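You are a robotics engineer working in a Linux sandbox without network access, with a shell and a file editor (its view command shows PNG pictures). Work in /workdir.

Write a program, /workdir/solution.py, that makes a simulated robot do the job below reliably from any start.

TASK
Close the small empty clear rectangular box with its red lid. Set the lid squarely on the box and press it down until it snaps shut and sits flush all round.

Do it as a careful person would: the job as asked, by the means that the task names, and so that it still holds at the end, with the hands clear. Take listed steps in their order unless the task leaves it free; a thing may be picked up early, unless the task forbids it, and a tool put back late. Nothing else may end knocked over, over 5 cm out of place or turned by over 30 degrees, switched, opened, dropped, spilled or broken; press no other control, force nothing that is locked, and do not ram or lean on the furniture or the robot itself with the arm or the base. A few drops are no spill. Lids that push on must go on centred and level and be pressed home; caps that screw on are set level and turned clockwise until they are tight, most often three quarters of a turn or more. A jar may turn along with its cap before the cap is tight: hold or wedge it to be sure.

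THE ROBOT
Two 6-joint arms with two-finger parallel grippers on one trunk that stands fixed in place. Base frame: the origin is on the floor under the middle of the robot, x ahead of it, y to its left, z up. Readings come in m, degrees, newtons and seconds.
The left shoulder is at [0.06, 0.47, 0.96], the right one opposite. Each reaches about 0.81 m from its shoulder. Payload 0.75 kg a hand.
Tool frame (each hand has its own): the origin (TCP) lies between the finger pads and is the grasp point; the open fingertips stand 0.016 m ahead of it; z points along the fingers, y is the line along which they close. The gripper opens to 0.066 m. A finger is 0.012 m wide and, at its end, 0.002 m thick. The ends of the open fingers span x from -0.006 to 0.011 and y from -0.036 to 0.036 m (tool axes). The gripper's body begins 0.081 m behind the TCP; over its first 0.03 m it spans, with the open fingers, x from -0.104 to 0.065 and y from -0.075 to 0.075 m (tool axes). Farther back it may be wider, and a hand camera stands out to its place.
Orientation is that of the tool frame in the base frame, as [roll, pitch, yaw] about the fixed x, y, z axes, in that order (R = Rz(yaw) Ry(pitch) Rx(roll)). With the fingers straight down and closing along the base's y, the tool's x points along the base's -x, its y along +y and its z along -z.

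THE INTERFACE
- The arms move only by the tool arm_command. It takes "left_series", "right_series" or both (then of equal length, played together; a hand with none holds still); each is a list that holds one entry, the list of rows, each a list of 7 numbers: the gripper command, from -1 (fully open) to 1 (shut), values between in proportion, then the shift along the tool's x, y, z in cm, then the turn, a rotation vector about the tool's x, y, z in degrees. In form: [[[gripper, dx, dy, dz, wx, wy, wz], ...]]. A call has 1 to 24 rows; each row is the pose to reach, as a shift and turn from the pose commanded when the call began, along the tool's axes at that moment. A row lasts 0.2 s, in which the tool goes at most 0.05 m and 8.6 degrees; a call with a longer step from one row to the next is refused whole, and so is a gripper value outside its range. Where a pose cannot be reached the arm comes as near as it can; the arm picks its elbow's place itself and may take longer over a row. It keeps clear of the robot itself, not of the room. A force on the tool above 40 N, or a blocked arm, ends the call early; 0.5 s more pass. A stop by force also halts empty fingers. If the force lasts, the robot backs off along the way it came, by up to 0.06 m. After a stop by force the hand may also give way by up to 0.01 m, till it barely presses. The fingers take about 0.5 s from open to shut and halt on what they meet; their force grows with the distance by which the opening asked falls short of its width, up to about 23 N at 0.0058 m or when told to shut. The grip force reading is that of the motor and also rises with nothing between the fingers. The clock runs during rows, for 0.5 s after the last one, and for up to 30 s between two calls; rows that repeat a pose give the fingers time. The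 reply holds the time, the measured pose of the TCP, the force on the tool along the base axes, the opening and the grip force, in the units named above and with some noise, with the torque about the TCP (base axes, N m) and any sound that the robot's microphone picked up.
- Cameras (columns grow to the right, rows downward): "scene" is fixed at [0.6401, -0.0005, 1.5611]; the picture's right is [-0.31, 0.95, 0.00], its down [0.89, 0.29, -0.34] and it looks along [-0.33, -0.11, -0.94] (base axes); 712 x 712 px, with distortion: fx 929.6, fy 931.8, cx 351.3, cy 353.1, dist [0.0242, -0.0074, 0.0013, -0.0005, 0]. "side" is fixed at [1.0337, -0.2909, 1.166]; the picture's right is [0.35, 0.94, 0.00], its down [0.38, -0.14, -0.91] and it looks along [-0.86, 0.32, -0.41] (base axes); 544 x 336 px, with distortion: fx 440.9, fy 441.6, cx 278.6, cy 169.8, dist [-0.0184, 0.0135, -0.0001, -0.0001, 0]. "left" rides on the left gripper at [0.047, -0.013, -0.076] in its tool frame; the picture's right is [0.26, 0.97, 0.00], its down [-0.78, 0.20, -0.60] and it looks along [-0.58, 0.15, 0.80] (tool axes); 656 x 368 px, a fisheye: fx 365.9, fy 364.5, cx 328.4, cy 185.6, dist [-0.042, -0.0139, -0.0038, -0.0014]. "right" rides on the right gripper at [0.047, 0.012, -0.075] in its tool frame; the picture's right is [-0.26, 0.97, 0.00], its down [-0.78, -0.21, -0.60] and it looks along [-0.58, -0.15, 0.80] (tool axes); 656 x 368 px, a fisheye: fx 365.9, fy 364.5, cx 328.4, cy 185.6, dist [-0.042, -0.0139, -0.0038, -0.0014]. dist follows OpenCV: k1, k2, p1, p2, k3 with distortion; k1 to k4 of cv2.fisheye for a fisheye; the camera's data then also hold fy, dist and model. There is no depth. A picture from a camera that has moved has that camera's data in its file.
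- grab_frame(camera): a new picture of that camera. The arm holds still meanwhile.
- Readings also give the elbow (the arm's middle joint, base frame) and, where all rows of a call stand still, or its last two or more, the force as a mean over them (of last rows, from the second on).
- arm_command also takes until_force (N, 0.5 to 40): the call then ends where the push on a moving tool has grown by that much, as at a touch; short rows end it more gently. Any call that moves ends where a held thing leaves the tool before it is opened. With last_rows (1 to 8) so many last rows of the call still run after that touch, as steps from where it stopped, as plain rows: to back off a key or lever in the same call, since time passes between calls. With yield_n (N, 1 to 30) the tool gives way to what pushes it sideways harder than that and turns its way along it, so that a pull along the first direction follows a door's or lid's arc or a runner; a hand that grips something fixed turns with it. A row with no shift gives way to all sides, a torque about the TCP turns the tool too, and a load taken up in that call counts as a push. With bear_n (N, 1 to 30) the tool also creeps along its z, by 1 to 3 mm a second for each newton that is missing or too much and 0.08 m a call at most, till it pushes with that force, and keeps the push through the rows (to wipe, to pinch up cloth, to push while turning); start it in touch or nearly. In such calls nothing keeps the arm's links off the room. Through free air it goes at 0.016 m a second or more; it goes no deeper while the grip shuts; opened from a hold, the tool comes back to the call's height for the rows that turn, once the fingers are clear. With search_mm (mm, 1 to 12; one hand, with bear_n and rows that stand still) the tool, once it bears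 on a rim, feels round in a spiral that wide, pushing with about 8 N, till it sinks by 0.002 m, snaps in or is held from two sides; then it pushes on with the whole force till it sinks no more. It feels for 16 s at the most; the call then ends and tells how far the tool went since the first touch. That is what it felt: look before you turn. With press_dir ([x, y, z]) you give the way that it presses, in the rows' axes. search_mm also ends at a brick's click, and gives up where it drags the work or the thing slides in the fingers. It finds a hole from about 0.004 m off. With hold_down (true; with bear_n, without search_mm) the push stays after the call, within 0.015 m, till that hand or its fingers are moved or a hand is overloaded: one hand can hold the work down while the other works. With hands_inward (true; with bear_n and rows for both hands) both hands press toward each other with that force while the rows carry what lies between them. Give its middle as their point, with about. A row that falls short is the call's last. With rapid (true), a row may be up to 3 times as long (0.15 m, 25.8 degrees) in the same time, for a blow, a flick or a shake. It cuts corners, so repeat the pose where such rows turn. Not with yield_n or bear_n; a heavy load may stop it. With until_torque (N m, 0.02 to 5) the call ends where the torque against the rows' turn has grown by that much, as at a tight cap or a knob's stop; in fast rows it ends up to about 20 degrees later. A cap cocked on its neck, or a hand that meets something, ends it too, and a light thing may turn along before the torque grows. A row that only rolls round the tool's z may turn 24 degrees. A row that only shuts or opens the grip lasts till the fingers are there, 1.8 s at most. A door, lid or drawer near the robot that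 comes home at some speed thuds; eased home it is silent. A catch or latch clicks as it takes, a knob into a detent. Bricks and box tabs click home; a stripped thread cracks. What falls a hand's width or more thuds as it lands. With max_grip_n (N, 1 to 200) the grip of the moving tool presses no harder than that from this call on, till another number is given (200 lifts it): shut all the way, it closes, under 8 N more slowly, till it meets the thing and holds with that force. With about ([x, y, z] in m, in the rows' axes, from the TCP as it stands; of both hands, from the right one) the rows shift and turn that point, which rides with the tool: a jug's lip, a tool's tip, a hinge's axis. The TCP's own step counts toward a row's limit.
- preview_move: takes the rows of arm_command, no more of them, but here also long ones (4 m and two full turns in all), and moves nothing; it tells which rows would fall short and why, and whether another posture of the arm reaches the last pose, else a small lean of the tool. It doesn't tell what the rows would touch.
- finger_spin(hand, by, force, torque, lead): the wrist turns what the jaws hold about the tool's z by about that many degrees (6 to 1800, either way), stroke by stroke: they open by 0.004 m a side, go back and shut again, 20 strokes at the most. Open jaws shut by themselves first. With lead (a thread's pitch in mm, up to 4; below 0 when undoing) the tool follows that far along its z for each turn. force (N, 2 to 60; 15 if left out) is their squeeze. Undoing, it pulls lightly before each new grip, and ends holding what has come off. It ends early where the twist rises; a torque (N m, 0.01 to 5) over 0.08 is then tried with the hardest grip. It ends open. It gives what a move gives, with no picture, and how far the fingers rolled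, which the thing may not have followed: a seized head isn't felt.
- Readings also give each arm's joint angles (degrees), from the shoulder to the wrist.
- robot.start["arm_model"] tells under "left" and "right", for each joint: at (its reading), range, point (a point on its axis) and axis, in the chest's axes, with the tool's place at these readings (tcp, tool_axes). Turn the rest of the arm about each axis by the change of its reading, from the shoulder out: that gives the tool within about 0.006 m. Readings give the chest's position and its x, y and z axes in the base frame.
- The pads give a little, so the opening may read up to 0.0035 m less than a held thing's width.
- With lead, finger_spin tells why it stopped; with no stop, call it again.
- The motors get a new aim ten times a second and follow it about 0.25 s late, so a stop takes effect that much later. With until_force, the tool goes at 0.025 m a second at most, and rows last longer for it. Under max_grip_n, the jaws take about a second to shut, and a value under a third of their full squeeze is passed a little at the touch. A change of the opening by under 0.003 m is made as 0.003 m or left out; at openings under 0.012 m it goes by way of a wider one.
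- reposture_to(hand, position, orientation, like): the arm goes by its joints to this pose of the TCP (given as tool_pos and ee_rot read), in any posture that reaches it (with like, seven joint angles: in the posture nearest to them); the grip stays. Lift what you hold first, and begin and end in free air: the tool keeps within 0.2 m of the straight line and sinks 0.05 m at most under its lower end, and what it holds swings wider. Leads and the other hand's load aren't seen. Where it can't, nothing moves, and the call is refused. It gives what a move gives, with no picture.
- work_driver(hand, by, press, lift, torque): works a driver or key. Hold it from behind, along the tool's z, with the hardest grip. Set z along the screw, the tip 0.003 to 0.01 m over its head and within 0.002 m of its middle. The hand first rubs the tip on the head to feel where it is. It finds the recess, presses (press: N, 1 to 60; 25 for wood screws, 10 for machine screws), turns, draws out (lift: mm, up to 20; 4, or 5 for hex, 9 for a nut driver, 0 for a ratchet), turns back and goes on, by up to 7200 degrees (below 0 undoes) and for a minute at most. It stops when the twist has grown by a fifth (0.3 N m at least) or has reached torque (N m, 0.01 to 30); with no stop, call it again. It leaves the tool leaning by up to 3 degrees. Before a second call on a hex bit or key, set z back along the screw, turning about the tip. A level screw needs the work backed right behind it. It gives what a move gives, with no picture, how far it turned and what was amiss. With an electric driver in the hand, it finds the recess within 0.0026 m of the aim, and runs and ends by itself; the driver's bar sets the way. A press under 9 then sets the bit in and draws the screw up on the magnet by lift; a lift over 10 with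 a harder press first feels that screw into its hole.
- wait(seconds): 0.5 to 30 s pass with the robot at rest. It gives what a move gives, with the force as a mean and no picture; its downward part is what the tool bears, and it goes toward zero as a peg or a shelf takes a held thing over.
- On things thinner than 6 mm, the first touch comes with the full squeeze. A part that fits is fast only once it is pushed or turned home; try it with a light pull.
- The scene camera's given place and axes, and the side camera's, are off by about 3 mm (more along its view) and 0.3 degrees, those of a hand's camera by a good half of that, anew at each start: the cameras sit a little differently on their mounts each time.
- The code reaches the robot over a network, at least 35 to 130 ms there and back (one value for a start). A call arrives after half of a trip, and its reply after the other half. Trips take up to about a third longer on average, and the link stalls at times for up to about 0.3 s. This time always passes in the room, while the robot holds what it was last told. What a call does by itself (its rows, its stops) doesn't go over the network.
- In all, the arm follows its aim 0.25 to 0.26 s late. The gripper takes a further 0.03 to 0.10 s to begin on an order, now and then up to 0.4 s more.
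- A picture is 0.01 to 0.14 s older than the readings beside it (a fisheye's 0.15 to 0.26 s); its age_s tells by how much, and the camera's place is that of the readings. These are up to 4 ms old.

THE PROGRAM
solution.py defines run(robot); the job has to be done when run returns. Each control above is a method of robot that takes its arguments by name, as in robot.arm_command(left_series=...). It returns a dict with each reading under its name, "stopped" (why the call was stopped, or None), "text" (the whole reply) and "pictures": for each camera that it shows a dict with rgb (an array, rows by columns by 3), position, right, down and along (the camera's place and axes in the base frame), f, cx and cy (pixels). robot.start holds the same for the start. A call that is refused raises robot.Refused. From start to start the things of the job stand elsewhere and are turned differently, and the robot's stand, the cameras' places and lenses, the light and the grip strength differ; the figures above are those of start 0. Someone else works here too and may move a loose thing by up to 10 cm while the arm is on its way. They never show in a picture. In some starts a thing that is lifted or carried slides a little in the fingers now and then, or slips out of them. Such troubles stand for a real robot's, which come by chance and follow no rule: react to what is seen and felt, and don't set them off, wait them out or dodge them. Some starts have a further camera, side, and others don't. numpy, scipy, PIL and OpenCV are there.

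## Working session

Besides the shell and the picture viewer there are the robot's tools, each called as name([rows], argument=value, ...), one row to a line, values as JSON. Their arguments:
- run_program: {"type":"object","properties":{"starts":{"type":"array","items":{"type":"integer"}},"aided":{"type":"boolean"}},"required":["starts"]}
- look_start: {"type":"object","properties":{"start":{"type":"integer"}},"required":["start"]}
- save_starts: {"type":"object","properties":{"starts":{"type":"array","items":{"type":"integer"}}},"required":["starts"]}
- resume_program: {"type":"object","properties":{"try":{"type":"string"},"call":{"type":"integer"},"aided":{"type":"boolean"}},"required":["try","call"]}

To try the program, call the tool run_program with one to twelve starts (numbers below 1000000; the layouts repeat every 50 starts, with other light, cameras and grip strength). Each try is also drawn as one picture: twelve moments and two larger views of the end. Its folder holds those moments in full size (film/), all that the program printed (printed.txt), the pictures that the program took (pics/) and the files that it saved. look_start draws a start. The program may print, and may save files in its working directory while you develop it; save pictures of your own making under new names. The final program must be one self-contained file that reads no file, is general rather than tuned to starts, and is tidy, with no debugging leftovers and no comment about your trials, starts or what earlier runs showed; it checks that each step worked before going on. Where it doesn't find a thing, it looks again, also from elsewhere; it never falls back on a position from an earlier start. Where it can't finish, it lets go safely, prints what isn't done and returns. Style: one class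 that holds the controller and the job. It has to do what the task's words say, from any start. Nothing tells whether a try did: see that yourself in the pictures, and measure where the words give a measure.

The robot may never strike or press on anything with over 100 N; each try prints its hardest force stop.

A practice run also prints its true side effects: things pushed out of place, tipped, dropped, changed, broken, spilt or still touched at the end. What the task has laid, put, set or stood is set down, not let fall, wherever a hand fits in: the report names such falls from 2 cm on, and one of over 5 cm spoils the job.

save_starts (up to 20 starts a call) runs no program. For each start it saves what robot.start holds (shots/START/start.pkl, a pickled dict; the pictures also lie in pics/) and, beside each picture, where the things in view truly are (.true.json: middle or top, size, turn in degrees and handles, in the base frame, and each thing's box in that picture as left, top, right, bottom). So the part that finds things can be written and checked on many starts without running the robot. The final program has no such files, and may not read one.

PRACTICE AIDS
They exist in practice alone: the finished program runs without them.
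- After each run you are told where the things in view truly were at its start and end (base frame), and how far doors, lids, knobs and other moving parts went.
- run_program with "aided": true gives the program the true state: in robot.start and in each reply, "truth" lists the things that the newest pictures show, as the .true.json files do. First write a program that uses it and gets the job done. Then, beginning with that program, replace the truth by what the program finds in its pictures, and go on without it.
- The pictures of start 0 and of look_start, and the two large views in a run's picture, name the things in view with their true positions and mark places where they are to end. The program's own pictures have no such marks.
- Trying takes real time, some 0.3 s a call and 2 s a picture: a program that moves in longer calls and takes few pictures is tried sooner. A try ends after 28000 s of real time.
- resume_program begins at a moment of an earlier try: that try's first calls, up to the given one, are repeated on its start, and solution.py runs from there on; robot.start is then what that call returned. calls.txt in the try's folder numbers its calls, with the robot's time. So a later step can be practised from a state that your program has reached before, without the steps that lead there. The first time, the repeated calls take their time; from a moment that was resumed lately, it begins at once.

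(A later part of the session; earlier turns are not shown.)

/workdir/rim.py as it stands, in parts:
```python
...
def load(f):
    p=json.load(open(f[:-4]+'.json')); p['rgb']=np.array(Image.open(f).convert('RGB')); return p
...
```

```bash
cd /workdir && sed -n 760,1070p core.py
```

```text
        allowance = min(1 + 0.5 * self.troubles, 2) if wide else 0.6
        if seen.share < 0.35 or norm(error[:3]) > 30 * allowance or norm(error[3:]) > 14 * allowance:
            raise RuntimeError("the lid is not where it was")
        if wide and not (self.holder or self.placed):
            lid = self.revise(lid, seen.pose)
        self.calibrate(arm, lid @ inv(seen.pose) @ self.tool(arm))
        return lid

    def revise(self, lid, seen):
        """From afar, heights and leans are judged poorly: they may differ only so much from what a hand sees."""
        gap, limits = between(lid, seen)[2:5], np.array([5, 4, 4])
        excess = gap - np.clip(gap, -limits, limits)
        if self.lies_flat(lid) and tilt(seen) < 10:
            rise, excess[1:] = excess[0] / 1000, 0
            self.table, self.spot, self.box = self.table + rise, raised(self.spot, rise), raised(self.box, rise)
        return moved(lid, [0, 0, *excess, 0])

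    def sight_held(self, arm):
        """Measure how the lid lies in the fingers; returns the picture."""
        view, tool = self.look(arm.name), self.tool(arm)
        seen = self.fit_lid(view, [tool @ arm.held], 5, (1.5, 1.5))
        if seen.share < 0.55:
            pivots = [pose(self.TIP_FRONT, (0, -sag, 0)) @ pose(-self.TIP_FRONT) for sag in (0, -4, 4, 8, 14, 20)]
            slid = self.fit_lid(view, [tool @ pivot @ arm.held for pivot in pivots], 15, (4, 4))
            seen = max(seen, slid, key=lambda fit: fit.share)
        if not self.holds_tab(arm) or seen.share < 0.25:
            raise RuntimeError("the lid is not firmly in the fingers")
        arm.held = inv(tool) @ seen.pose
        return view

    def sight_carried(self, arm):
        """Correct a hand by where the scene camera sees the lid that it holds."""
        view, lid = self.look("scene"), self.tool(arm) @ arm.held
        shifts = itertools.product((0, -0.03, 0.03), repeat=2)
        seen = self.fit_lid(view, [lid @ pose((x, y, 0)) for x, y in shifts], 25, (15, 15, 4, 1, 1, 4))
        if seen.share > 0.35 and np.all(abs(between(lid, seen.pose)[2:5]) < (25, 6, 6)):
            self.correct(arm, lid, seen)

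    def sight_box(self, arm, seat, wide=False):
        """Look at the rim and correct the hand by it. Returns the seat, or None."""
        if arm is self.holder:  # The lid hides all that is ahead of the fingertips.
            view = self.sight_held(arm)
            ahead = self.TIP_REAR + list(itertools.product((0, -0.1), np.linspace(-0.12, 0.12, 13), [0]))
            view.clear &= ~self.region(view, apply(self.tool(arm), ahead), 1)
        else:
            view = self.look(arm.name)
        view.least = 0.23
        shifts = itertools.product((0, -0.009, 0.009), (0, -0.009, 0.009), (0, -0.014, 0.014)) if wide else [(0, 0, 0)]
        fits = [self.fit_box(view, seat @ pose(shift), (8, 2.5) if wide else (4, 1)) for shift in shifts]

        def score(fit):  # The walls and the bottom have edges too, but at odd heights and angles.
            return fit.share - max(0, tilt(fit.pose) - 2.5) / 25 - max(0, abs(fit.pose - seat)[2, 3] - 0.018) / 0.1

        seen = max(fits, key=score)
        if score(seen) < (0.55 if self.box_stayed else 0.72 if wide else 0.65):
            return None
        seat = levelled(seen.pose, seat[2, 3])
        self.calibrate(arm, seat @ inv(seen.pose) @ self.tool(arm))
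        return seat

    # ---- The job ----

    def take(self, arm, lid, pitch, depth, push):
        """Close in on a tab by sight, feel forward for the skirt and pinch the tab."""
        grasp = self.grasp(pitch, depth)

        def station(back, up):
            return lid @ pose((-back, 0, up)) @ grasp

        self.travel(arm, station(pitch / 750, 0.07))
        lid = self.sight_lid(arm, lid, wide=True)
        arm.setbacks.append(station(0, 0))
        self.settle(arm, station(0.015, 0.025), 4, 15)
        self.sight_lid(arm, lid)
        for allowance in (2, 2.5, 3.5):
            self.set_grip(arm, self.AJAR)
            self.settle(arm, station(0.011, 0.006), 2)
            self.sight_lid(arm, lid)
            self.settle(arm, station(0.007, 0.0035), 1.2, 4, tries=3)
            self.move(arm, station(0.002 - push, 0.003), 3)
            self.move(arm, station(-push, 0), 3)
            self.set_grip(arm, self.SHUT)
            arm.held = inv(grasp)
            with suppress(RuntimeError):
                self.sight_held(arm)
                short = 1000 * apply(grasp - inv(arm.held), self.TIP_FRONT)
                if short[0] < allowance and short[2] > -allowance - 1000 * max(depth, 0):
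                    arm.setbacks.pop()
                    self.holder, self.hitches = arm, 0
                    return
                lid = self.tool(arm) @ arm.held
            push += 0.001
        raise RuntimeError("the fingers get too little of the tab")

    def worth_a_pull(self, cost):
        return self.pulls < 2 and cost > 15 + 20 * self.pulls

    def pull_box(self):
        """With shut fingers inside it, draw the box a little toward where both hands reach well."""
        middle = apply(inv(self.box), self.MIDDLE)[:2]
        axis = abs(middle).argmax()
        pull = self.box[:3, axis] * np.sign(middle[axis]) * (self.RIM[axis] / 2 + 0.02)
        arm, tool, lookout = self.plan_touch(apply(self.box, (0, 0, -0.02)))
        self.travel(arm, moved(lookout, 0.4 * between(tool, lookout)))
        seat = self.box
        for first in (True, False):
            seen = self.sight_box(arm, seat, wide=first)
            if seen is not None:
                tool, seat = seen @ inv(seat) @ tool, seen
            elif not self.box_stayed:
                self.park(arm)
                self.check_box()
                raise RuntimeError("the rim was not seen below the hand")
            if first:
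                self.move(arm, raised(tool, 0.06), 15)
        self.pulls += 1
        self.set_grip(arm, self.SHUT)
        self.settle(arm, tool, 4, tries=3)
        self.move(arm, pose(pull) @ tool, 6)
        self.move(arm, pose(0.7 * pull) @ tool, 6)
        self.move(arm, raised(self.tool(arm), 0.06), 10)
        self.park(arm)
        self.shoved += np.clip(self.check_box() @ unit(pull), 0, 0.07) * unit(pull)

    def pick(self):
        cost, arm, lid, pitch = self.plan_pick()
        if self.lies_flat(self.lid) and self.worth_a_pull(cost):
            self.pull_box()
        elif cost == np.inf:
            raise RuntimeError("no hand can bring the lid to the box")
        else:
            self.take(arm, lid, pitch, self.grasp_depth(lid, pitch), 0.003 if self.lies_flat(lid) else 0.002)
            self.move(arm, raised(self.tool(arm), 0.015), 5, learn=True)

    def carry(self, arm, goal):
        """Bring the lid to a pose by way of the carrying height, with looks at the hold on the way."""
        start = self.lifted(arm, inv(arm.held), self.tool(arm) @ arm.held)
        step = between(start, goal)
        count = int(max(norm(step[:3]) / 130, norm(step[3:]) / 50)) + 1
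        for part in np.linspace(0, 1, count + 1):
            self.move(arm, moved(start, step * part), 15, arm.held)
            self.sight_held(arm)
        self.sight_carried(arm)
        self.settle(arm, goal, 3, about=arm.held)

    def hand_over(self, giver, meeting, taker, pitch):
        self.carry(giver, meeting)
        self.take(taker, self.tool(giver) @ giver.held @ self.ABOUT_FACE, pitch, 0.001, 0.0015)
        self.let_go(giver)
        self.park(giver)

    def let_go(self, arm):
        """Open the fingers and draw them back from under the lid's skirt."""
        arm.held = None
        if self.holder is arm:
            self.holder = None
        self.set_grip(arm, self.OPEN)
        tool = self.tool(arm)
        self.move(arm, pose(0.02 * unit(tool[:3, 0] * [1, 1, 0]) + [0, 0, 0.015]) @ tool, 8)

    def lay_down(self, arm):
        lid, place = self.tool(arm) @ arm.held, self.free_place(arm)
        for goal in (*(self.lifted(arm, inv(arm.held), end) for end in (lid, place)), raised(place, 0.002)):
            self.move(arm, goal, 10, arm.held)
        self.let_go(arm)

    def find_box_again(self, arm, pull=False):
        """Look for the box with the lid held out of the way; if asked, the free hand draws it nearer first."""
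        self.move(arm, self.aloft(arm, self.tool(arm)), 15)
        self.swing(arm, 28)
        try:
            if pull:
                self.pull_box()
            else:
                self.check_box()
        finally:
            self.park_arms()
            self.swing(arm, -28)

    def put(self, arm, seat):
        """Line the lid up over the box, hook its held end over the rim, lower its far end and let go.

        The fingertips reach in under the skirt, so they have to pass the rim from behind.
        """
        end = pose((-self.LID[0] / 2, 0, 0))

        def settle(ahead, height, tolerance, stride):
            self.settle(arm, seat @ self.hover(ahead, height) @ end, tolerance, stride, arm.held @ end, 3)

        lead = 0.0012 * (tilt(arm.held) - 152)  # The more upright the hand, the more of the rim the tab hides.
        self.carry(arm, seat @ self.hover(lead - 0.012, 0.056))
        for first in (True, False):
            seen = self.sight_box(arm, seat, wide=first)
            if seen is not None:
                seat = self.box = seen
            elif not self.box_stayed:
                self.find_box_again(arm)
                raise RuntimeError("the rim was not seen below the lid")
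            if first:
                settle(lead, 0.04, 3, 10)
        settle(-0.008, 0.023, 2, 6)
        settle(-0.008, 0.007, 2.5, 4)
        self.placed, self.box_stayed = True, False
        self.shoved += 0.011 * seat[:3, 0]
        for ahead, lean in ((0.003, self.LEAN), (0.007, 5), (0.009, -2)):  # Pushing on keeps the hook against the rim.
            self.move(arm, seat @ self.hover(ahead, 0.002, lean) @ end, 4, arm.held @ end)
        # A far end that has come down on the rim slips into place with a waggle.
        self.send(arm, [arm.aim @ pose(turn=(0, 0, angle)) for angle in (1.5, 3, 3, 0, -3, -3, -1, 0, 0)])
        self.let_go(arm)

    def deliver(self, arm):
        self.sight_held(arm)
        cost, goal, taker, pitch = self.plan(arm, inv(arm.held), self.tool(arm) @ arm.held)
        if self.worth_a_pull(cost - 5):
            self.find_box_again(arm, pull=True)
        elif cost == np.inf:
            self.lay_down(arm)
        else:
            arm.setbacks.append(goal @ inv(arm.held))
            if taker:
                self.hand_over(arm, goal, taker, pitch)
            else:
                self.put(arm, goal)
            arm.setbacks.pop()

    def press(self):
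        """Press on the middle of the lid, harder step by step, until it snaps."""
        self.lid = self.box = levelled(self.lid, self.box[2, 3])
        arm, tool, lookout = self.plan_touch(apply(self.lid, (0, 0, self.LID_FLOOR)))
        self.travel(arm, lookout)
        before = self.tool(arm)
        self.sight_lid(arm, self.lid, wide=True)
        self.placed = False
        if norm(between(before, self.tool(arm))[3:5]) > 9 + self.troubles / 2:  # More lean than a hand has.
            raise RuntimeError("the lid lies askew on the box")
        arm.grip = self.SHUT
        self.settle(arm, raised(tool, 0.025), 5, 15)
        self.settle(arm, raised(tool, 0.008), 2, tries=2)
        lean = np.zeros(6)
        for depth in np.arange(0.002, 0.07, 0.004):
            aim = moved(raised(tool, -depth), lean)
            self.move(arm, aim)
            if self.snapped or self.bearing(arm) > 35:
                break
            lean[:2] = 0.7 * between(self.tool(arm), aim)[:2]  # The loaded arm bends outward and would drag the box.
        if self.snapped and norm(self.shoved) > 0.03:  # Slide the box back to where it stood.
            self.move(arm, raised(tool, -0.014), 6)
            tool = pose(-self.shoved) @ tool
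            self.move(arm, raised(tool, -0.014), 4)
        self.move(arm, raised(tool, 0.03), 10)
        if not self.snapped:
            arm.setbacks.append(tool)
            raise RuntimeError("the lid does not snap")

    def recover(self, for_good=False):
        """Free the hands after a trouble. A hand that still has the lid keeps it for another try or two."""
        for arm in self.arms:
            arm.lag = self.LAG.copy()
        if self.holder and (self.placed or not self.holds_tab(self.holder)):
            self.holder = None
        for arm in self.free_arms():
            with suppress(RuntimeError):
                if arm.held is not None or arm.grip == self.AJAR:
                    self.let_go(arm)
            with suppress(RuntimeError):
                self.park(arm)
        self.hitches += 1
        if self.holder and (for_good or self.hitches > 3):
            with suppress(RuntimeError):
                self.lay_down(self.holder)
                self.park_arms()

    def work(self):
        """Do the next step. Returns whether the box is shut and the hands are clear."""
        if self.holder:
            self.deliver(self.holder)
            return False
        self.survey()
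        if self.snapped:
            return True
        if self.placed:
            self.press()
        else:
            self.pick()
        return False

    def run(self):
        for _ in range(40):
            try:
                if self.work():
                    print("The box is shut." if self.placed else "The lid snapped, but is not seen to sit flush.")
                    return
            except (RuntimeError, ValueError) as trouble:
                print("Trouble:", trouble)
                self.troubles += 1
                if self.troubles > 10:
                    break
                self.recover()
        self.recover(for_good=True)
        print("Not done: the lid", "is not seen to sit flush." if self.snapped else "has not snapped onto the box.")


def run(robot):
    BoxCloser(robot).run()
```

```bash
cd /workdir && cat edlib.py stub.py sum.sh part.sh; sed -n 1,200p dev.py; ls runs | tail -20
```

```text
s=open('core.py').read()
def rep(a,b):
    global s
    assert s.count(a)==1,(s.count(a),a); s=s.replace(a,b)
def block(start,end,new):
    global s
    i=s.index(start); j=s.index(end,i); s=s[:i]+new+s[j:]
def save(): open('core.py','w').write(s)
import sys, pickle, traceback
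sys.path.insert(0,'/workdir')
def run(robot):
    import dev
    mode = open('/workdir/mode.txt').read().split()
    resumed = robot.start['time_s'] > 0
    if resumed and 'arm_model' not in robot.start:
        robot.start['arm_model'] = pickle.load(open('/workdir/shots/17/start.pkl','rb'))['arm_model']
    class D(dev.Dev):
        laid = False
        def find_lid(s, view):
            return None if 'nolid' in mode and not view.fisheye else super().find_lid(view)
        def find_box(s, view):
            return None if 'nobox' in mode and not view.fisheye else super().find_box(view)
        def scout(s, finder):
            f = super().scout(finder); print('== SCOUT', finder.__name__, None if f is None else dev.desc(f), s.tr()); return f
        def put(s, arm, seat):
            if 'lay' in mode and not s.laid:
                s.laid = True; s.carry(arm, seat @ s.hover(0, 0.056)); return s.lay_down(arm)
            return super().put(arm, seat)
    d = D(robot)
    try: d.run()
    except Exception: print('CRASH', traceback.format_exc())
    print('\n'*3000)
#!/bin/bash
for r in "$@"; do echo $r T$(grep -c Trouble $r/printed.txt) S$(grep -c 'heard.*snap' $r/printed.txt) "$(grep -E '^The box|^Not done|^The lid|CRASH' $r/printed.txt)" $(grep -E 'BOXFIT' $r/printed.txt | awk '{printf "%s ",$5}') "$(grep -oE 'lid \[[^]]*\] [-0-9.]+ t[0-9]+' $r/printed.txt | tail -1)"; done
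#!/bin/bash
grep -v '^$' $1/printed.txt | sed -e 's/lag \[[^]]*\]//' -e 's/gap 0.0[0-9]* //' | awk -v a="$2" -v b="$3" '$0~a{p=1} p{print} $0~b{if(p)exit}' | cut -c1-${4:-220}
from core import *
import core, pickle, time, traceback
np.set_printoptions(precision=4,suppress=True,linewidth=200)
r1=lambda a:np.round(a,1)
def desc(T): return f"{np.round(T[:3,3],4)} rpy {r1(Rotation.from_matrix(T[:3,:3]).as_euler('xyz',degrees=True))}"
class Proxy:
    def __init__(s,robot): s._r=robot; s.n=0; s.truth=robot.start.get('truth')
    def __getattr__(s,k):
        a=getattr(s._r,k)
        if not callable(a) or k=='Refused': return a
        def f(**kw):
            s.n+=1; r=a(**kw)
            if r.get('truth'): s.truth=r['truth']
            for l in r['text'].split('\n'):
                if k=='arm_command' and not l.startswith(('stops so far','time_s','left_','right_','chest','left joints','right joints')) and l.strip(): print('   !!',s.n,l)
            return r
        return f
class Dev(BoxCloser):
    def __init__(s,robot): s.rec=[]; s.boxfits=[]; super().__init__(Proxy(robot))
    def tr(s):
        o=''
        for t in s.robot.truth or []:
            if t['name'] in ('lid','sample box'): o+=f" {t['name'][-3:]} {t['centre']} {t['yaw']} t{t['tilt']}"
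        return o
    def look(s,cam):
        s.cam=cam; v=super().look(cam); v.name=cam; v.n=s.robot.n
        s.rec.append(dict(n=v.n,fits=[],clear=np.packbits(v.clear),gap=s.reading.get(cam+'_finger_gap'),tools={a.name:s.tool(a) for a in s.arms},read={a.name:s.read_pose(a) for a in s.arms},cam=cam,pose=v.pose,box=s.box,lid=s.lid,truth=s.robot.truth,held={a.name:s.tool(a)@a.held for a in s.arms if a.held is not None},stage=[f.name for f in traceback.extract_stack()[-4:-1]]))
        pickle.dump(s.rec,open('rec.pkl','wb')); return v
    def fit_lid(s,view,guesses,*a,**k):
        f=super().fit_lid(view,guesses,*a,**k); s.rec[-1]['fits'].append((guesses,a,f.pose,f.share)); pickle.dump(s.rec,open('rec.pkl','wb'))
        print(f'  [{view.n}] lid {view.name} share {f.share:.2f}',desc(f.pose),'d',r1(between(guesses[0],f.pose)),s.tr()); return f
    def find_box(s,view):
        b=super().find_box(view); print('  box',None if b is None else desc(b)); return b
    def follow(s,arm,postures,learn=False):
        try: super().follow(arm,postures,learn)
        finally:
            e=between(s.forward(arm,postures[-1])[0],s.read_pose(arm))
            print(f'    {s.robot.n} {arm.name[0]} err',r1(e),'q',np.round(s.joints(arm)),'F',s.reading[arm.name+'_wrist_force'],'gap',s.reading[arm.name+'_finger_gap'],'lag',np.round(arm.lag[:,:3].T.ravel(),2),s.tr() if not learn else '')
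    def calibrate(s,arm,tool):
        super().calibrate(arm,tool); print('     cal',arm.name,r1(arm.offsets),'rest',r1(between(np.eye(4),arm.bias)))
    def plan_pick(s):
        t=time.time(); r=super().plan_pick(); print('  plan',round(r[0],1),*((r[1].name,desc(r[2]),r[3]) if r[1] else ()),round(time.time()-t,1),'s'); return r
    def fit(s,view,guess,outline,edges,*a):
        f=super().fit(view,guess,outline,edges,*a)
        if edges==s.bead_edges and s.cam!='scene': s.boxfits.append(f)
        return f
    def fit_box(s,view,guess,slack,*a):
        f=super().fit_box(view,guess,slack,*a)
        if traceback.extract_stack()[-2].name=='pull_box': print('  PULLFIT',round(f.share,2),r1(between(guess,f.pose)))
        return f
    def check_box(s):
        r=super().check_box(); print('  CHECK',r1(1000*r),s.box_stayed,s.tr()); return r
    def sight_box(s,arm,seat,wide=False):
        s.boxfits=[]; r=super().sight_box(arm,seat,wide)
        if arm.held is None:
            f=max(s.boxfits,key=lambda f:f.share); print('  PULLFIT',wide,r is not None,round(f.share,2),r1(between(seat,f.pose)),None if r is None else r1(between(seat,r)),s.tr()); return r
        s.rec[-1].update(seat=seat,tool=s.tool(arm),lidheld=s.tool(arm)@arm.held,wide=wide); pickle.dump(s.rec,open('rec.pkl','wb'))
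        if s.boxfits:
            f=max(s.boxfits,key=lambda f:f.share); rel=inv(f.pose)@s.tool(arm)@arm.held
            t={t['name']:t for t in s.robot.truth or []}; tr=''
            if 'lid' in t and 'sample box' in t:
                R=levelled(f.pose,0)[:3,:3]; tr=f"true {r1(1000*R.T@(np.array(t['lid']['centre'])-t['sample box']['centre']-[0,0,0.0305]))} yaw {(t['lid']['yaw']-t['sample box']['yaw']+90)%180-90} tilt {t['lid']['tilt']}"
            print('  BOXFIT',arm.name,'wide' if wide else 'near',f'share {f.share:.2f} d',r1(between(seat,f.pose)),'rel',r1(between(np.eye(4),rel)),tr)
        return r
    def sight_held(s,arm):
        try: return super().sight_held(arm)
        finally:
            g=inv(arm.held); print('  held: tip front',r1(1000*apply(g,s.TIP_FRONT)),'rot',r1(between(s.DOWN,g)[3:]),'gap',s.reading[arm.name+'_finger_gap'])
for name in ('survey','pick','take','carry','hand_over','let_go','put','press','recover','lay_down','find_box_again','deliver','pull_box','take_aside'):
    if hasattr(BoxCloser,name):
        def w(name):
            def f(s,*a,**k):
                print('==',name,'call',s.robot.n,'t',s.reading['time_s'],*[x.name if isinstance(x,SimpleNamespace) else desc(x) if isinstance(x,np.ndarray) and x.shape==(4,4) else x for x in a]); return getattr(BoxCloser,name)(s,*a,**k)
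            return f
        setattr(Dev,name,w(name))
052_start43
053_start44
054_start45
055_start46
056_start47
057_start48
058_start49
059_start41
060_start41
061_start41
062_start41
063_start41
065_start141
065_start191
065_start41
065_start464
065_start564
065_start664
065_start764
065_start91
```

```bash
cd /workdir && cat mode.txt; grep -v '^$' runs/065_start91/printed.txt | grep -nE '^==|Trouble|lid scene|plan|box' | cut -c1-230 | head -70; ls runs/065_start91 runs/065_start91/pics | head -60
```

```text
normal
1:== survey call 0 t 0.0
2:    1 r err [-0.9 -0.3  0.9  1.1 -0.7 -0.2] q [  3. -17. 115.   1.  81.   3.] F [13.2, 2.3, 5.1] gap 0.0659 lag [-0.15  0.15 -1.6   0.7  -0.1   0.5 ]  box [0.588, 0.098, 0.75] -134.0 t0
3:    2 l err [ 0.2  0.   1.4  0.6 -0.6  0. ] q [  4. -16. 115.  -1.  81.   5.] F [13.0, 0.5, 1.8] gap 0.0659 lag [-0.15  0.15 -1.6   0.7  -0.1   0.5 ]  box [0.588, 0.098, 0.75] -134.0 t0 lid [0.53, -0.177, 0.738] -135.0 t0
4:  [3] lid scene share 0.97 [ 0.5359 -0.1804  0.7284] rpy [-10.2  -6.1  45.6] d [ -2.1  -6.4 -13.1  -2.9 -11.5   0. ]  box [0.588, 0.098, 0.75] -134.0 t0 lid [0.53, -0.177, 0.738] -135.0 t0
5:  [3] lid scene share 0.91 [ 0.5336 -0.1824  0.7194] rpy [-0.  -0.1 44.9] d [ -4.4  -8.4 -22.1   0.1  -0.1  -0.1]  box [0.588, 0.098, 0.75] -134.0 t0 lid [0.53, -0.177, 0.738] -135.0 t0
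6:  [3] lid scene share 0.98 [ 0.5351 -0.1805  0.7275] rpy [-7.1 -5.1 45.4] d [-0.8 -0.2 -0.9  1.6  2.9  0.1]  box [0.588, 0.098, 0.75] -134.0 t0 lid [0.53, -0.177, 0.738] -135.0 t0
7:  [3] lid scene share 0.90 [ 0.5336 -0.1824  0.7193] rpy [-0.  -0.1 44.9] d [-0.  -0.  -0.1  0.  -0.1  0. ]  box [0.588, 0.098, 0.75] -134.0 t0 lid [0.53, -0.177, 0.738] -135.0 t0
8:  box [0.5926 0.0972 0.7682] rpy [ 0.  -0.  45.7]
9:== pick call 3 t 6.5
10:  plan inf 2.9 s
11:== pull_box call 3 t 6.5
12:    4 l err [ -0.2   4.2 -10.8   1.6   0.3   0.1] q [35. 23. 90. -2. 42.  1.] F [-12.0, 9.4, 0.8] gap 0.0659 lag [-0.15  0.15 -1.6   0.7  -0.1   0.5 ]  box [0.588, 0.098, 0.75] -134.0 t0 lid [0.53, -0.177, 0.738] -135.0 t0
13:    5 l err [-0.7  5.  -8.7  1.4  0.1 -0.1] q [35. 29. 95. -2. 30.  1.] F [1.4, -1.8, 6.4] gap 0.0659 lag [-0.15  0.15 -1.6   0.7  -0.1   0.5 ]  box [0.588, 0.098, 0.75] -134.0 t0 lid [0.53, -0.177, 0.738] -135.0 t0
15:  PULLFIT True True 0.76 [-9.6  0.4 13.7  0.7 -2.2  1.9] [-9.6  0.4  0.   0.   0.   1.9]  box [0.588, 0.098, 0.75] -134.0 t0 lid [0.53, -0.177, 0.738] -135.0 t0
16:    7 l err [ -0.5   6.7 -13.2   1.5   0.7  -0.2] q [37. 50. 62. -6. 42.  7.] F [-18.4, 14.5, 2.6] gap 0.0659 lag [-0.15  0.15 -1.6   0.7  -0.1   0.5 ]  box [0.523, 0.022, 0.75] -134.0 t0 lid [0.53, -0.177, 0.738] -135.0 t0
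17:  PULLFIT False False 0.27 [-6.   3.2 -4.2  0.6  0.4 -0.7] None  box [0.523, 0.022, 0.75] -134.0 t0 lid [0.53, -0.177, 0.738] -135.0 t0
18:    9 l err [  0.1   3.8 -15.8   1.6   0.7  -0.1] q [36. 43. 57. -6. 55.  5.] F [0.1, 0.3, -8.0] gap 0.0659 lag [-0.15  0.15 -1.6   0.7  -0.1   0.5 ]  box [0.523, 0.022, 0.75] -134.0 t0 lid [0.53, -0.177, 0.738] -135.0 t0
19:    10 l err [-0.7  0.6  2.2  1.  -1.  -0.1] q [  5. -17. 115.  -1.  81.   5.] F [10.4, -2.7, 1.3] gap 0.0659 lag [-0.15  0.15 -1.6   0.7  -0.1   0.5 ]  box [0.523, 0.022, 0.75] -134.0 t0 lid [0.53, -0.177, 0.738] -135.0 t0
20:  box [0.5267 0.0203 0.7648] rpy [ 0.  -0.  45.4]
21:  CHECK [-66.  -76.9   0. ] False  box [0.523, 0.022, 0.75] -134.0 t0 lid [0.53, -0.177, 0.738] -135.0 t0
22:Trouble: the rim was not seen below the hand
23:== recover call 11 t 24.1
24:== survey call 11 t 24.1
25:  [12] lid scene share 0.98 [ 0.5357 -0.1804  0.7286] rpy [-9.6 -6.5 45.6] d [ -2.3  -8.4 -17.2  -2.1 -11.4   0.1]  box [0.523, 0.022, 0.75] -134.0 t0 lid [0.53, -0.177, 0.738] -135.0 t0
26:  [12] lid scene share 0.91 [ 0.5337 -0.1823  0.7198] rpy [-0.  -0.1 44.9] d [ -4.3 -10.3 -26.    0.   -0.1  -0.1]  box [0.523, 0.022, 0.75] -134.0 t0 lid [0.53, -0.177, 0.738] -135.0 t0
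27:  [12] lid scene share 0.99 [ 0.5355 -0.1807  0.7274] rpy [-9.4 -5.9 45.6] d [-0.1 -0.4 -1.2 -0.3  0.5 -0.1]  box [0.523, 0.022, 0.75] -134.0 t0 lid [0.53, -0.177, 0.738] -135.0 t0
28:  [12] lid scene share 0.91 [ 0.5335 -0.1826  0.7191] rpy [-0.  -0.1 45. ] d [-0.2 -0.3 -0.7  0.  -0.1  0. ]  box [0.523, 0.022, 0.75] -134.0 t0 lid [0.53, -0.177, 0.738] -135.0 t0
29:  box [0.5267 0.0203 0.7649] rpy [ 0.  -0.  45.4]
30:== pick call 12 t 24.1
31:  plan 0.7 right [ 0.5335 -0.1826  0.7193] rpy [ 0.  0. 45.] 18 0.2 s
32:== take call 12 t 24.1 right [ 0.5335 -0.1826  0.7193] rpy [ 0.  0. 45.] 18 0.0 0.003
33:    13 r err [-1.   0.3  0.3  0.3  0.1 -0.2] q [ 25.  11. 104.   8.  49. -24.] F [-9.9, -5.1, 1.9] gap 0.0659 lag [-0.15  0.15 -1.6   0.7  -0.1   0.5 ]  box [0.523, 0.022, 0.75] -134.0 t0 lid [0.53, -0.177, 0.738] -135.0 t0
34:    14 r err [-0.8  2.7  1.2  0.4  0.1 -0.1] q [ 25.  25. 111.  14.  27. -31.] F [3.2, 1.1, 5.9] gap 0.0659 lag [-0.15  0.15 -1.6   0.7  -0.1   0.5 ]  box [0.523, 0.022, 0.75] -134.0 t0 lid [0.53, -0.177, 0.738] -135.0 t0
35:  [15] lid right share 0.99 [ 0.5377 -0.182   0.7379] rpy [ 1.7 -2.  41.5] d [ 4.2  0.6 18.5  2.6 -0.3 -3.4]  box [0.523, 0.022, 0.75] -134.0 t0 lid [0.53, -0.177, 0.738] -135.0 t0
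38:  [17] lid right share 1.00 [ 0.5338 -0.1828  0.733 ] rpy [-0.1 -0.1 44.9] d [ 0.3 -0.3  0.1 -0.  -0.1 -0. ]  box [0.523, 0.022, 0.75] -134.0 t0 lid [0.53, -0.177, 0.738] -135.0 t0
42:  [21] lid right share 0.99 [ 0.5337 -0.1826  0.733 ] rpy [ 0.1 -0.4 44.9] d [ 0.2 -0.1  0.2  0.4 -0.2 -0. ]  box [0.523, 0.022, 0.75] -134.0 t0 lid [0.53, -0.177, 0.738] -135.0 t0
46:    24 r err [-1.6  0.2 -1.4 -0.2  0.1  0.1] q [ 26.  35. 107.  20.  19. -33.] F [-11.8, -6.5, 4.8] gap 0.0609 lag [-0.13  0.07 -1.6   0.8  -0.17  0.5 ]  box [0.523, 0.022, 0.75] -134.0 t0 lid [0.53, -0.177, 0.738] -135.0 t0
47:    25 r err [-1.7 -0.6 -0.3 -0.2  0.5  0. ] q [ 26.  36. 107.  20.  20. -32.] F [-17.5, -7.9, 8.5] gap 0.0609 lag [-0.13  0.07 -1.6   0.8  -0.17  0.5 ]  box [0.523, 0.022, 0.75] -134.0 t0 lid [0.53, -0.177, 0.738] -135.0 t0
48:  [27] lid right share 0.89 [ 0.5351 -0.1819  0.7333] rpy [ 0.1 -0.2 45.1] d [-0.7 -0.4  0.8  0.2 -0.4  0.3]  box [0.523, 0.022, 0.75] -134.0 t0 lid [0.532, -0.176, 0.739] -135.0 t0
51:== deliver call 28 t 47.8 right
52:  [29] lid right share 0.92 [ 0.5341 -0.1832  0.7469] rpy [ 0.5  0.5 45. ] d [ 0.2 -0.7  0.3 -0.2  0.4 -0.1]  box [0.523, 0.022, 0.75] -134.0 t0 lid [0.531, -0.177, 0.752] -135.0 t0
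54:== put call 29 t 47.8 right [0.5267 0.0203 0.7749] rpy [ 0.   0.  45.4]
55:== carry call 29 t 47.8 right [0.5258 0.0195 0.8456] rpy [  0.  -10.   45.4]
56:    30 r err [ 1.6  0.2  0.1 -0.1 -0.3  0. ] q [ 25.  21. 114.  30.  19. -43.] F [14.0, 6.8, -9.2] gap 0.0489 lag [-0.13  0.07 -1.72  0.8  -0.17  0.48]  box [0.523, 0.022, 0.75] -134.0 t0 lid [0.531, -0.177, 0.849] -135.0 t11
57:  [31] lid right share 0.87 [ 0.5354 -0.1826  0.8449] rpy [ -0.5 -10.5  45.1] d [-0.2  0.4 -0.4  0.1 -0.4 -0.1]  box [0.523, 0.022, 0.75] -134.0 t0 lid [0.531, -0.177, 0.849] -135.0 t11
59:    32 r err [-0.3 -1.6 -3.1 -0.2 -0.2 -0.2] q [ 37.  27. 102.  13.  22. -15.] F [-12.3, -11.3, 1.9] gap 0.0489 lag [-0.13  0.07 -1.72  0.8  -0.17  0.48]  box [0.523, 0.022, 0.75] -134.0 t0 lid [0.524, -0.078, 0.847] -135.0 t10
60:  [33] lid right share 0.86 [ 0.53   -0.0836  0.8424] rpy [-0.2 -9.9 45.1] d [ 0.2 -0.   0.1 -0.   0.1 -0. ]  box [0.523, 0.022, 0.75] -134.0 t0 lid [0.524, -0.078, 0.847] -135.0 t10
62:    34 r err [ 1.2 -1.8 -3.8 -0.5 -0.4 -0.3] q [47. 38. 83.  1. 30.  4.] F [-13.2, -15.1, 1.7] gap 0.0489 lag [-0.13  0.07 -1.72  0.8  -0.17  0.48]  box [0.523, 0.022, 0.75] -134.0 t0 lid [0.52, 0.023, 0.846] -135.0 t10
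63:  [35] lid right share 0.87 [0.5276 0.0173 0.842 ] rpy [ -0.7 -10.   45.2] d [ 0.3 -0.1  0.1 -0.  -0.  -0. ]  box [0.523, 0.022, 0.75] -134.0 t0 lid [0.52, 0.023, 0.846] -135.0 t10
65:  [36] lid scene share 0.92 [0.5267 0.0242 0.8417] rpy [ -0.5 -11.   45.1] d [-1.   6.9 -0.3  0.9 -0.6 -0.1]  box [0.523, 0.022, 0.75] -134.0 t0 lid [0.52, 0.023, 0.846] -135.0 t10
69:  [39] lid right share 0.87 [0.5266 0.0173 0.8449] rpy [ 0.1 -9.9 45.3] d [ 0.1  0.1 -0.1  0.   0.   0.1]  box [0.523, 0.022, 0.75] -134.0 t0 lid [0.52, 0.016, 0.85] -135.0 t10
75:  [42] lid right share 0.86 [0.5354 0.0318 0.8299] rpy [  0.1 -10.1  46. ] d [ 0.1  0.   0.2  0.1 -0.   0. ]  box [0.523, 0.022, 0.75] -134.0 t0 lid [0.529, 0.031, 0.835] -134.0 t10
82:    46 r err [-0.4 -0.2 -0.9 -0.3  0.1  0.2] q [46. 44. 82.  3. 25.  1.] F [-13.9, -14.0, 3.8] gap 0.0489 lag [-0.07 -0.05 -1.91  0.67 -0.5   0.04]  box [0.524, 0.024, 0.75] -134.0 t0 lid [0.522, 0.023, 0.796] -134.0 t9
83:    47 r err [ 0.4 -1.  -0.7 -0.3 -0.1 -0.2] q [46. 46. 75.  2. 34.  2.] F [-14.8, -15.5, 3.8] gap 0.0489 lag [-0.07 -0.05 -1.91  0.67 -0.5   0.04]  box [0.528, 0.027, 0.75] -134.0 t0 lid [0.528, 0.026, 0.79] -134.0 t5
84:    48 r err [ 1.4  0.6  1.2  0.2 -0.4 -0. ] q [46. 50. 65.  3. 47.  2.] F [-17.7, -16.6, 3.1] gap 0.0489 lag [-0.07 -0.05 -1.91  0.67 -0.5   0.04]  box [0.531, 0.03, 0.751] -134.0 t0 lid [0.531, 0.03, 0.783] -134.0 t2
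85:== let_go call 49 t 77.4 right
86:    51 r err [ 2.   0.5  0.7 -0.2 -0.2  0.1] q [46. 45. 71.  2. 46.  2.] F [17.2, 18.7, -6.0] gap 0.0659 lag [-0.07 -0.05 -1.91  0.67 -0.5   0.04]  box [0.531, 0.031, 0.75] -133.0 t0 lid [0.531, 0.031, 0.781] -134.0 t0
87:== survey call 51 t 81.1
88:    52 r err [ 1.1 -1.4 -0.1 -0.3  0.1 -0.1] q [46. 36. 60.  1. 67.  3.] F [-1.5, -0.8, -9.3] gap 0.0659 lag [-0.07 -0.05 -1.91  0.67 -0.5   0.04]  box [0.531, 0.031, 0.75] -133.0 t0 lid [0.531, 0.031, 0.781] -134.0 t0
89:    53 r err [ 1.3 -1.   4.3  0.5 -1.3 -0.1] q [  3. -17. 115.   0.  81.   3.] F [14.6, 1.7, 2.6] gap 0.0659 lag [-0.07 -0.05 -1.91  0.67 -0.5   0.04]  box [0.531, 0.031, 0.75] -133.0 t0
90:  [54] lid scene share 0.98 [0.5351 0.0303 0.7766] rpy [ 2.4 26.4 46.9] d [ -0.9   0.3  17.2 -17.3  20.    1.3]  box [0.531, 0.031, 0.75] -133.0 t0
91:  [54] lid scene share 0.78 [0.5371 0.0319 0.7571] rpy [-0.  -0.1 46.7] d [ 1.1  1.9 -2.2  0.1 -0.1  1.7]  box [0.531, 0.031, 0.75] -133.0 t0
92:  [54] lid scene share 0.97 [0.5353 0.0304 0.777 ] rpy [ 1.9 26.8 46.9] d [ 0.2  0.1  0.5 -0.6 -0.   0.2]  box [0.531, 0.031, 0.75] -133.0 t0
93:  [54] lid scene share 0.79 [0.5372 0.0321 0.758 ] rpy [-0.  -0.1 46.7] d [ 0.1  0.2  0.9  0.1 -0.1 -0. ]  box [0.531, 0.031, 0.75] -133.0 t0
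94:  box None
95:== pick call 54 t 87.2
96:  plan inf 0.0 s
97:Trouble: no hand can bring the lid to the box
98:== recover call 54 t 87.2
99:== survey call 54 t 87.2
runs/065_start91:
calls.txt
film
film.png
pics
printed.txt
rec.pkl
solution.py

runs/065_start91/pics:
000_left.json
000_left.png
000_right.json
000_right.png
000_scene.json
000_scene.png
000_side.json
000_side.png
004_scene.json
004_scene.png
008_left.json
008_left.png
010_left.json
010_left.png
014_scene.json
014_scene.png
015_scene.json
015_scene.png
019_right.json
019_right.png
021_right.json
021_right.png
026_right.json
026_right.png
033_right.json
033_right.png
036_right.json
036_right.png
038_right.json
038_right.png
041_right.json
041_right.png
043_right.json
043_right.png
044_scene.json
044_scene.png
047_right.json
047_right.png
051_right.json
051_right.png
067_scene.json
067_scene.png
068_scene.json
068_scene.png
069_scene.json
069_scene.png
070_scene.json
070_scene.png
071_scene.json
071_scene.png
```

```bash
cd /workdir && python3 -c "
import cv2, json
im=cv2.imread('runs/065_start91/pics/067_scene.png'); print(im.shape, json.load(open('runs/065_start91/pics/067_scene.json')))
import numpy as np
r=im[...,2].astype(int)-im[...,1]
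ys,xs=np.nonzero(r>50); cy,cx=int(np.median(ys)),int(np.median(xs)); print(cx,cy)
c=im[max(cy-60,0):cy+60,max(cx-60,0):cx+60]
c=cv2.resize(c,None,fx=5,fy=5,interpolation=cv2.INTER_CUBIC)
f=cv2.resize(im,None,fx=600/im.shape[0],fy=600/im.shape[0])
cv2.imwrite('/tmp/v.png',np.hstack([f,c]))
"
```

```text
(712, 712, 3) {'position': [0.6809, 0.1693, 1.8285], 'right': [0.2267, 0.974, 0.0], 'down': [0.9336, -0.2173, -0.2849], 'along': [-0.2775, 0.0646, -0.9586], 'f': 576.9, 'cx': 351.3, 'cy': 353.1, 'fy': 578.3, 'dist': [0.0242, -0.0074, 0.0013, -0.0005, 0], 'model': 'radial', 'age_s': 0.032}
613 288
```

View /tmp/v.png

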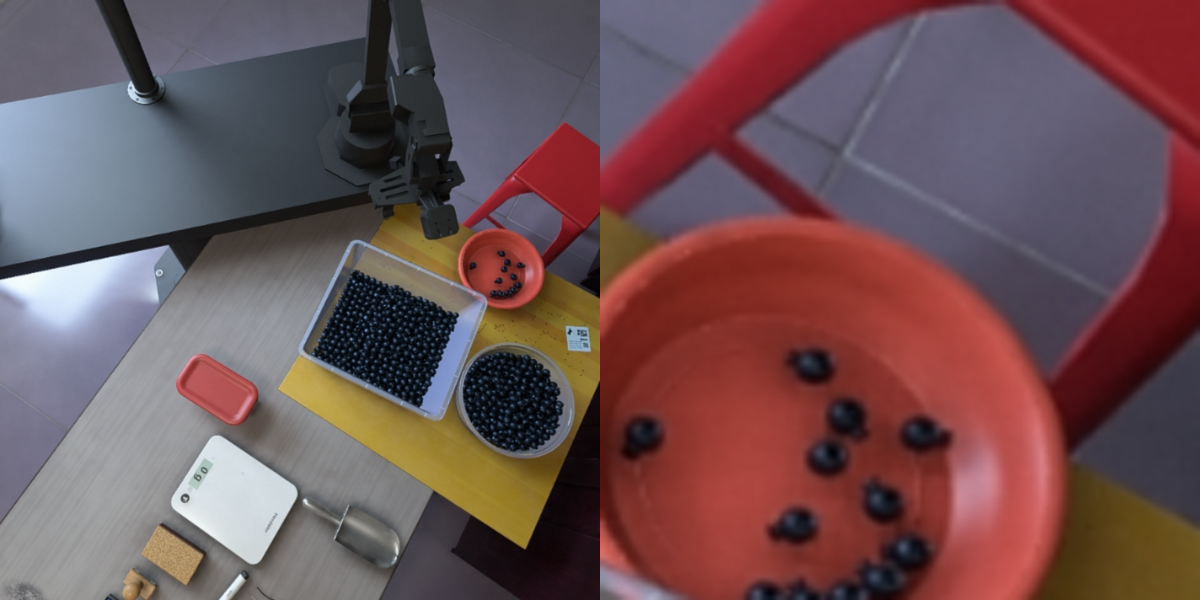

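```bash
cd /workdir && for s in 41 141 191; do echo "#### $s"; ./part.sh runs/065_start$s '== pull_box' 'CHECK' 250; ./part.sh runs/065_start$s '== press' 'The box' 200 | tail -12; done
```

```text
#### 41
== pull_box call 3 t 6.6
    4 l err [ -0.1   3.6 -11.1   1.5   0.5   0.2] q [36. 21. 93. -1. 41.  1.] F [-11.7, 7.8, 0.7]   box [0.588, 0.098, 0.75] -134.0 t0 lid [0.53, -0.177, 0.738] -135.0 t0
    5 l err [-2.2  3.8 -9.1  1.5  0.3 -0.3] q [36. 27. 98. -2. 29.  1.] F [0.6, -1.6, 6.2]   box [0.588, 0.098, 0.75] -134.0 t0 lid [0.53, -0.177, 0.738] -135.0 t0
  PULLFIT True False 0.64 [ 2.  -0.3 10.9 -1.2 -3.5 -0.4] None  box [0.588, 0.098, 0.75] -134.0 t0 lid [0.53, -0.177, 0.738] -135.0 t0
    7 l err [-0.1  2.8 -9.7  1.5  0.1  0.2] q [36. 21. 93. -3. 42.  2.] F [1.0, -0.2, -8.9]   box [0.588, 0.098, 0.75] -134.0 t0 lid [0.53, -0.177, 0.738] -135.0 t0
    8 l err [-0.1  0.5  0.5  0.8 -1.1 -0.2] q [  5. -17. 115.  -1.  81.   4.] F [12.8, -1.9, 1.8]   box [0.588, 0.098, 0.75] -134.0 t0 lid [0.53, -0.177, 0.738] -135.0 t0
  box [0.5797 0.0979 0.773 ] rpy [ 0.  0. 46.]
  CHECK [0. 0. 0.] True  box [0.588, 0.098, 0.75] -134.0 t0 lid [0.53, -0.177, 0.738] -135.0 t0
    79 l err [ 8.7 -5.9 25.8 -1.9 -2.7 -0. ] q [38. 48. 70.  4. 33. -7.] F [-7.6, 5.4, 17.7]   box [0.546, 0.075, 0.75] -128.0 t0 lid [0.546, 0.075, 0.779] -128.0 t0
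    80 l err [ 5.6 -3.8 13.8 -1.  -1.5  0. ] q [38. 49. 67.  3. 37. -7.] F [-11.8, 8.3, 9.0]   box [0.548, 0.074, 0.75] -128.0 t0 lid [0.548, 0.074, 0.779] -128.0 t0
    81 l err [ 5.1 -4.7 14.  -1.  -1.4  0. ] q [ 33.  51.  64.   7.  39. -14.] F [-12.1, 6.5, 8.7]   box [0.576, 0.1, 0.75] -127.0 t0 lid [0.576, 0.1, 0.779] -127.0 t0
    82 l err [ 0.5 -0.6 -0.2 -0.2  0.1 -0.1] q [ 33.  47.  63.   7.  44. -14.] F [-0.5, -0.1, -7.3]   box [0.576, 0.101, 0.75] -126.0 t0 lid [0.576, 0.101, 0.779] -126.0 t0
== survey call 82 t 144.9
    83 l err [-0.3  0.3  0.7 -0.1  0.1 -0.2] q [ 33.  40.  56.   6.  59. -12.] F [0.6, -0.3, -8.7]   box [0.576, 0.101, 0.75] -126.0 t0 lid [0.576, 0.101, 0.779] -126.0 t0
    84 l err [-0.8 -5.7  7.4 -0.8 -2.2 -0.9] q [  5. -18. 115.   1.  81.   4.] F [12.1, -1.9, 1.4]   box [0.576, 0.101, 0.75] -126.0 t0
  [85] lid scene share 1.00 [0.5672 0.1004 0.7716] rpy [-5.5 -1.3 53.8] d [ -2.8   0.4 -11.8  -2.2  -5.2  -0.3]  box [0.576, 0.101, 0.75] -126.0 t0
  [85] lid scene share 1.00 [0.5661 0.1007 0.768 ] rpy [-0.  -0.  54.1] d [ -3.9   0.7 -15.4  -0.   -0.    0.1]  box [0.576, 0.101, 0.75] -126.0 t0
  [85] lid scene share 1.00 [0.5672 0.1004 0.7715] rpy [-5.9 -1.1 53.8] d [-0.  -0.  -0.2 -0.4 -0.3  0. ]  box [0.576, 0.101, 0.75] -126.0 t0
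  [85] lid scene share 1.00 [0.5662 0.1007 0.7681] rpy [-0.  -0.  54.1] d [ 0.  -0.   0.1 -0.  -0.  -0. ]  box [0.576, 0.101, 0.75] -126.0 t0
The box is shut.
#### 141
== pull_box call 3 t 5.8
    4 l err [-1.2  1.  -2.9 -0.2  0.4  0.1] q [35. 20. 92.  1. 41. -0.] F [-12.6, 8.7, 1.3]   box [0.588, 0.098, 0.75] -134.0 t0 lid [0.53, -0.177, 0.738] -135.0 t0
    5 l err [-0.3 -0.5  0.1 -0.4  0.3  0.2] q [35. 26. 97.  1. 30. -0.] F [2.7, -0.7, 7.1]   box [0.588, 0.098, 0.75] -134.0 t0 lid [0.53, -0.177, 0.738] -135.0 t0
  PULLFIT True False 0.67 [ 4.4 -7.   4.5  0.4 -2.8  1. ] None  box [0.588, 0.098, 0.75] -134.0 t0 lid [0.53, -0.177, 0.738] -135.0 t0
    7 l err [-0.2 -0.1  0.4  0.1  0.2  0.1] q [35. 20. 92.  0. 42.  0.] F [3.0, -1.2, -8.6]   box [0.588, 0.098, 0.75] -134.0 t0 lid [0.53, -0.177, 0.738] -135.0 t0
    8 l err [-0.4  2.6  2.7 -0.8 -0.7 -0.2] q [  3. -17. 115.   1.  81.   3.] F [13.6, -0.4, 0.9]   box [0.588, 0.098, 0.75] -134.0 t0 lid [0.53, -0.177, 0.738] -135.0 t0
  box [0.5834 0.1023 0.7715] rpy [ 0.  -0.  46.3]
  CHECK [-0.  0.  0.] True  box [0.588, 0.098, 0.75] -134.0 t0 lid [0.53, -0.177, 0.738] -135.0 t0
    83 l err [13.2 -9.1 42.4 -2.8 -3.6  0.2] q [36. 50. 66.  3. 34. -5.] F [-4.3, 3.9, 25.0]   box [0.569, 0.087, 0.75] -128.0 t0 lid [0.57, 0.087, 0.78] -128.0 t0
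   !! 84 heard: snap
    84 l err [ 14.9 -10.5  45.5  -3.1  -4.3  -0. ] q [36. 50. 67.  3. 33. -6.] F [-2.0, 2.3, 25.3]   box [0.57, 0.087, 0.75] -128.0 t0 lid [0.57, 0.087, 0.779] -128.0 t0
    85 l err [-2.5 -0.3 -8.6  0.1  0.3 -0. ] q [36. 49. 62.  2. 44. -5.] F [5.8, -4.3, -7.9]   box [0.569, 0.087, 0.75] -128.0 t0 lid [0.569, 0.087, 0.779] -128.0 t0
== survey call 85 t 150.8
    86 l err [-1.2 -0.  -9.3  0.4  0.7  0. ] q [36. 41. 56.  2. 59. -4.] F [1.9, -1.0, -8.3]   box [0.569, 0.087, 0.75] -128.0 t0 lid [0.569, 0.087, 0.779] -128.0 t0
    87 l err [-0.2 -2.2  0.3 -0.8 -1.2 -0. ] q [  4. -17. 115.   1.  80.   4.] F [12.4, -1.9, 2.0]   box [0.569, 0.087, 0.75] -128.0 t0
  [88] lid scene share 0.99 [0.5642 0.0907 0.7697] rpy [-4.  -0.6 51.8] d [ -1.8   0.7 -12.9  -2.   -3.5   0.7]  box [0.569, 0.087, 0.75] -128.0 t0
  [88] lid scene share 0.99 [0.5638 0.0909 0.7683] rpy [-0.1 -0.  51.9] d [ -2.2   0.9 -14.3  -0.1  -0.1   0.9]  box [0.569, 0.087, 0.75] -128.0 t0
  [88] lid scene share 0.99 [0.5642 0.0907 0.7697] rpy [-4.  -0.7 51.8] d [-0.  0. -0.  0. -0. -0.]  box [0.569, 0.087, 0.75] -128.0 t0
  [88] lid scene share 0.99 [0.5638 0.0909 0.7683] rpy [-0.1 -0.  51.9] d [-0.   0.  -0.  -0.1 -0.1  0. ]  box [0.569, 0.087, 0.75] -128.0 t0
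The box is shut.
#### 191
== pull_box call 3 t 7.1
    4 l err [ -0.1   2.1 -10.4   1.6   0.3  -0.1] q [36. 22. 89. -1. 44.  1.] F [-7.1, 5.2, 1.8]   box [0.588, 0.098, 0.75] -134.0 t0 lid [0.53, -0.177, 0.738] -135.0 t0
    5 l err [-0.3  4.5 -9.8  1.6  0.1 -0.1] q [35. 27. 94. -2. 32.  1.] F [2.0, -1.8, 5.7]   box [0.588, 0.098, 0.75] -134.0 t0 lid [0.53, -0.177, 0.738] -135.0 t0
  PULLFIT True False 0.61 [ -1.4   7.9 -10.6   8.2   2.8   2.8] None  box [0.588, 0.098, 0.75] -134.0 t0 lid [0.53, -0.177, 0.738] -135.0 t0
    7 l err [  1.2   3.9 -10.5   1.3   0.3   0.1] q [35. 22. 89. -3. 45.  1.] F [0.1, -0.7, -9.5]   box [0.588, 0.098, 0.75] -134.0 t0 lid [0.53, -0.177, 0.738] -135.0 t0
    8 l err [-1.2  0.5  1.   0.9 -0.7 -0.2] q [  5. -17. 115.  -1.  81.   4.] F [13.7, -2.3, 0.9]   box [0.588, 0.098, 0.75] -134.0 t0 lid [0.53, -0.177, 0.738] -135.0 t0
  box [0.5887 0.0945 0.7727] rpy [-0.  -0.  45.6]
  CHECK [-0.  0.  0.] True  box [0.588, 0.098, 0.75] -134.0 t0 lid [0.53, -0.177, 0.738] -135.0 t0
    77 l err [ 3.8 -2.3  8.9 -1.  -1.4 -0. ] q [42. 49. 67.  3. 37. -5.] F [9.2, -7.3, 7.4]   box [0.519, 0.042, 0.75] -130.0 t0 lid [0.519, 0.042, 0.779] -130.0 t0
    78 l err [ 5.  -2.1 13.1 -1.1 -1.   0.1] q [42. 50. 65.  3. 38. -6.] F [-9.1, 5.5, 10.8]   box [0.523, 0.041, 0.75] -129.0 t0 lid [0.523, 0.041, 0.779] -129.0 t0
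    79 l err [ 0.1 -7.7 12.7 -1.  -1.  -0.3] q [ 36.  51.  63.   8.  39. -14.] F [-17.1, 7.0, 9.8]   box [0.556, 0.071, 0.75] -129.0 t0 lid [0.556, 0.071, 0.779] -128.0 t0
    80 l err [-1.9 -0.4 -3.6  0.3  0.1 -0.2] q [ 36.  48.  62.   7.  44. -14.] F [3.3, -3.8, -8.3]   box [0.556, 0.071, 0.75] -128.0 t0 lid [0.556, 0.071, 0.779] -128.0 t0
== survey call 80 t 147.9
    81 l err [-0.6  0.2 -4.2  0.2  0.3 -0. ] q [ 36.  40.  56.   5.  59. -12.] F [1.6, 0.2, -7.8]   box [0.556, 0.071, 0.75] -128.0 t0 lid [0.556, 0.071, 0.779] -128.0 t0
    82 l err [-1.8 -4.8  7.1 -0.8 -1.9 -0.5] q [  5. -18. 115.   1.  81.   4.] F [12.5, -2.1, 2.4]   box [0.556, 0.071, 0.75] -128.0 t0
  [83] lid scene share 1.00 [0.5563 0.0672 0.774 ] rpy [ 1.   0.1 51.3] d [ 0.3 -0.8 -9.6  0.5  0.9  0.3]  box [0.556, 0.071, 0.75] -128.0 t0
  [83] lid scene share 1.00 [0.5564 0.0672 0.7741] rpy [ 0.   0.  51.3] d [ 0.4 -0.8 -9.5  0.   0.   0.3]  box [0.556, 0.071, 0.75] -128.0 t0
  [83] lid scene share 1.00 [0.5563 0.0672 0.7741] rpy [ 1.1  0.1 51.3] d [-0.   0.   0.1  0.   0.1 -0. ]  box [0.556, 0.071, 0.75] -128.0 t0
  [83] lid scene share 1.00 [0.5564 0.0672 0.7742] rpy [ 0.   0.  51.3] d [ 0.  0.  0. -0.  0. -0.]  box [0.556, 0.071, 0.75] -128.0 t0
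The box is shut.
```

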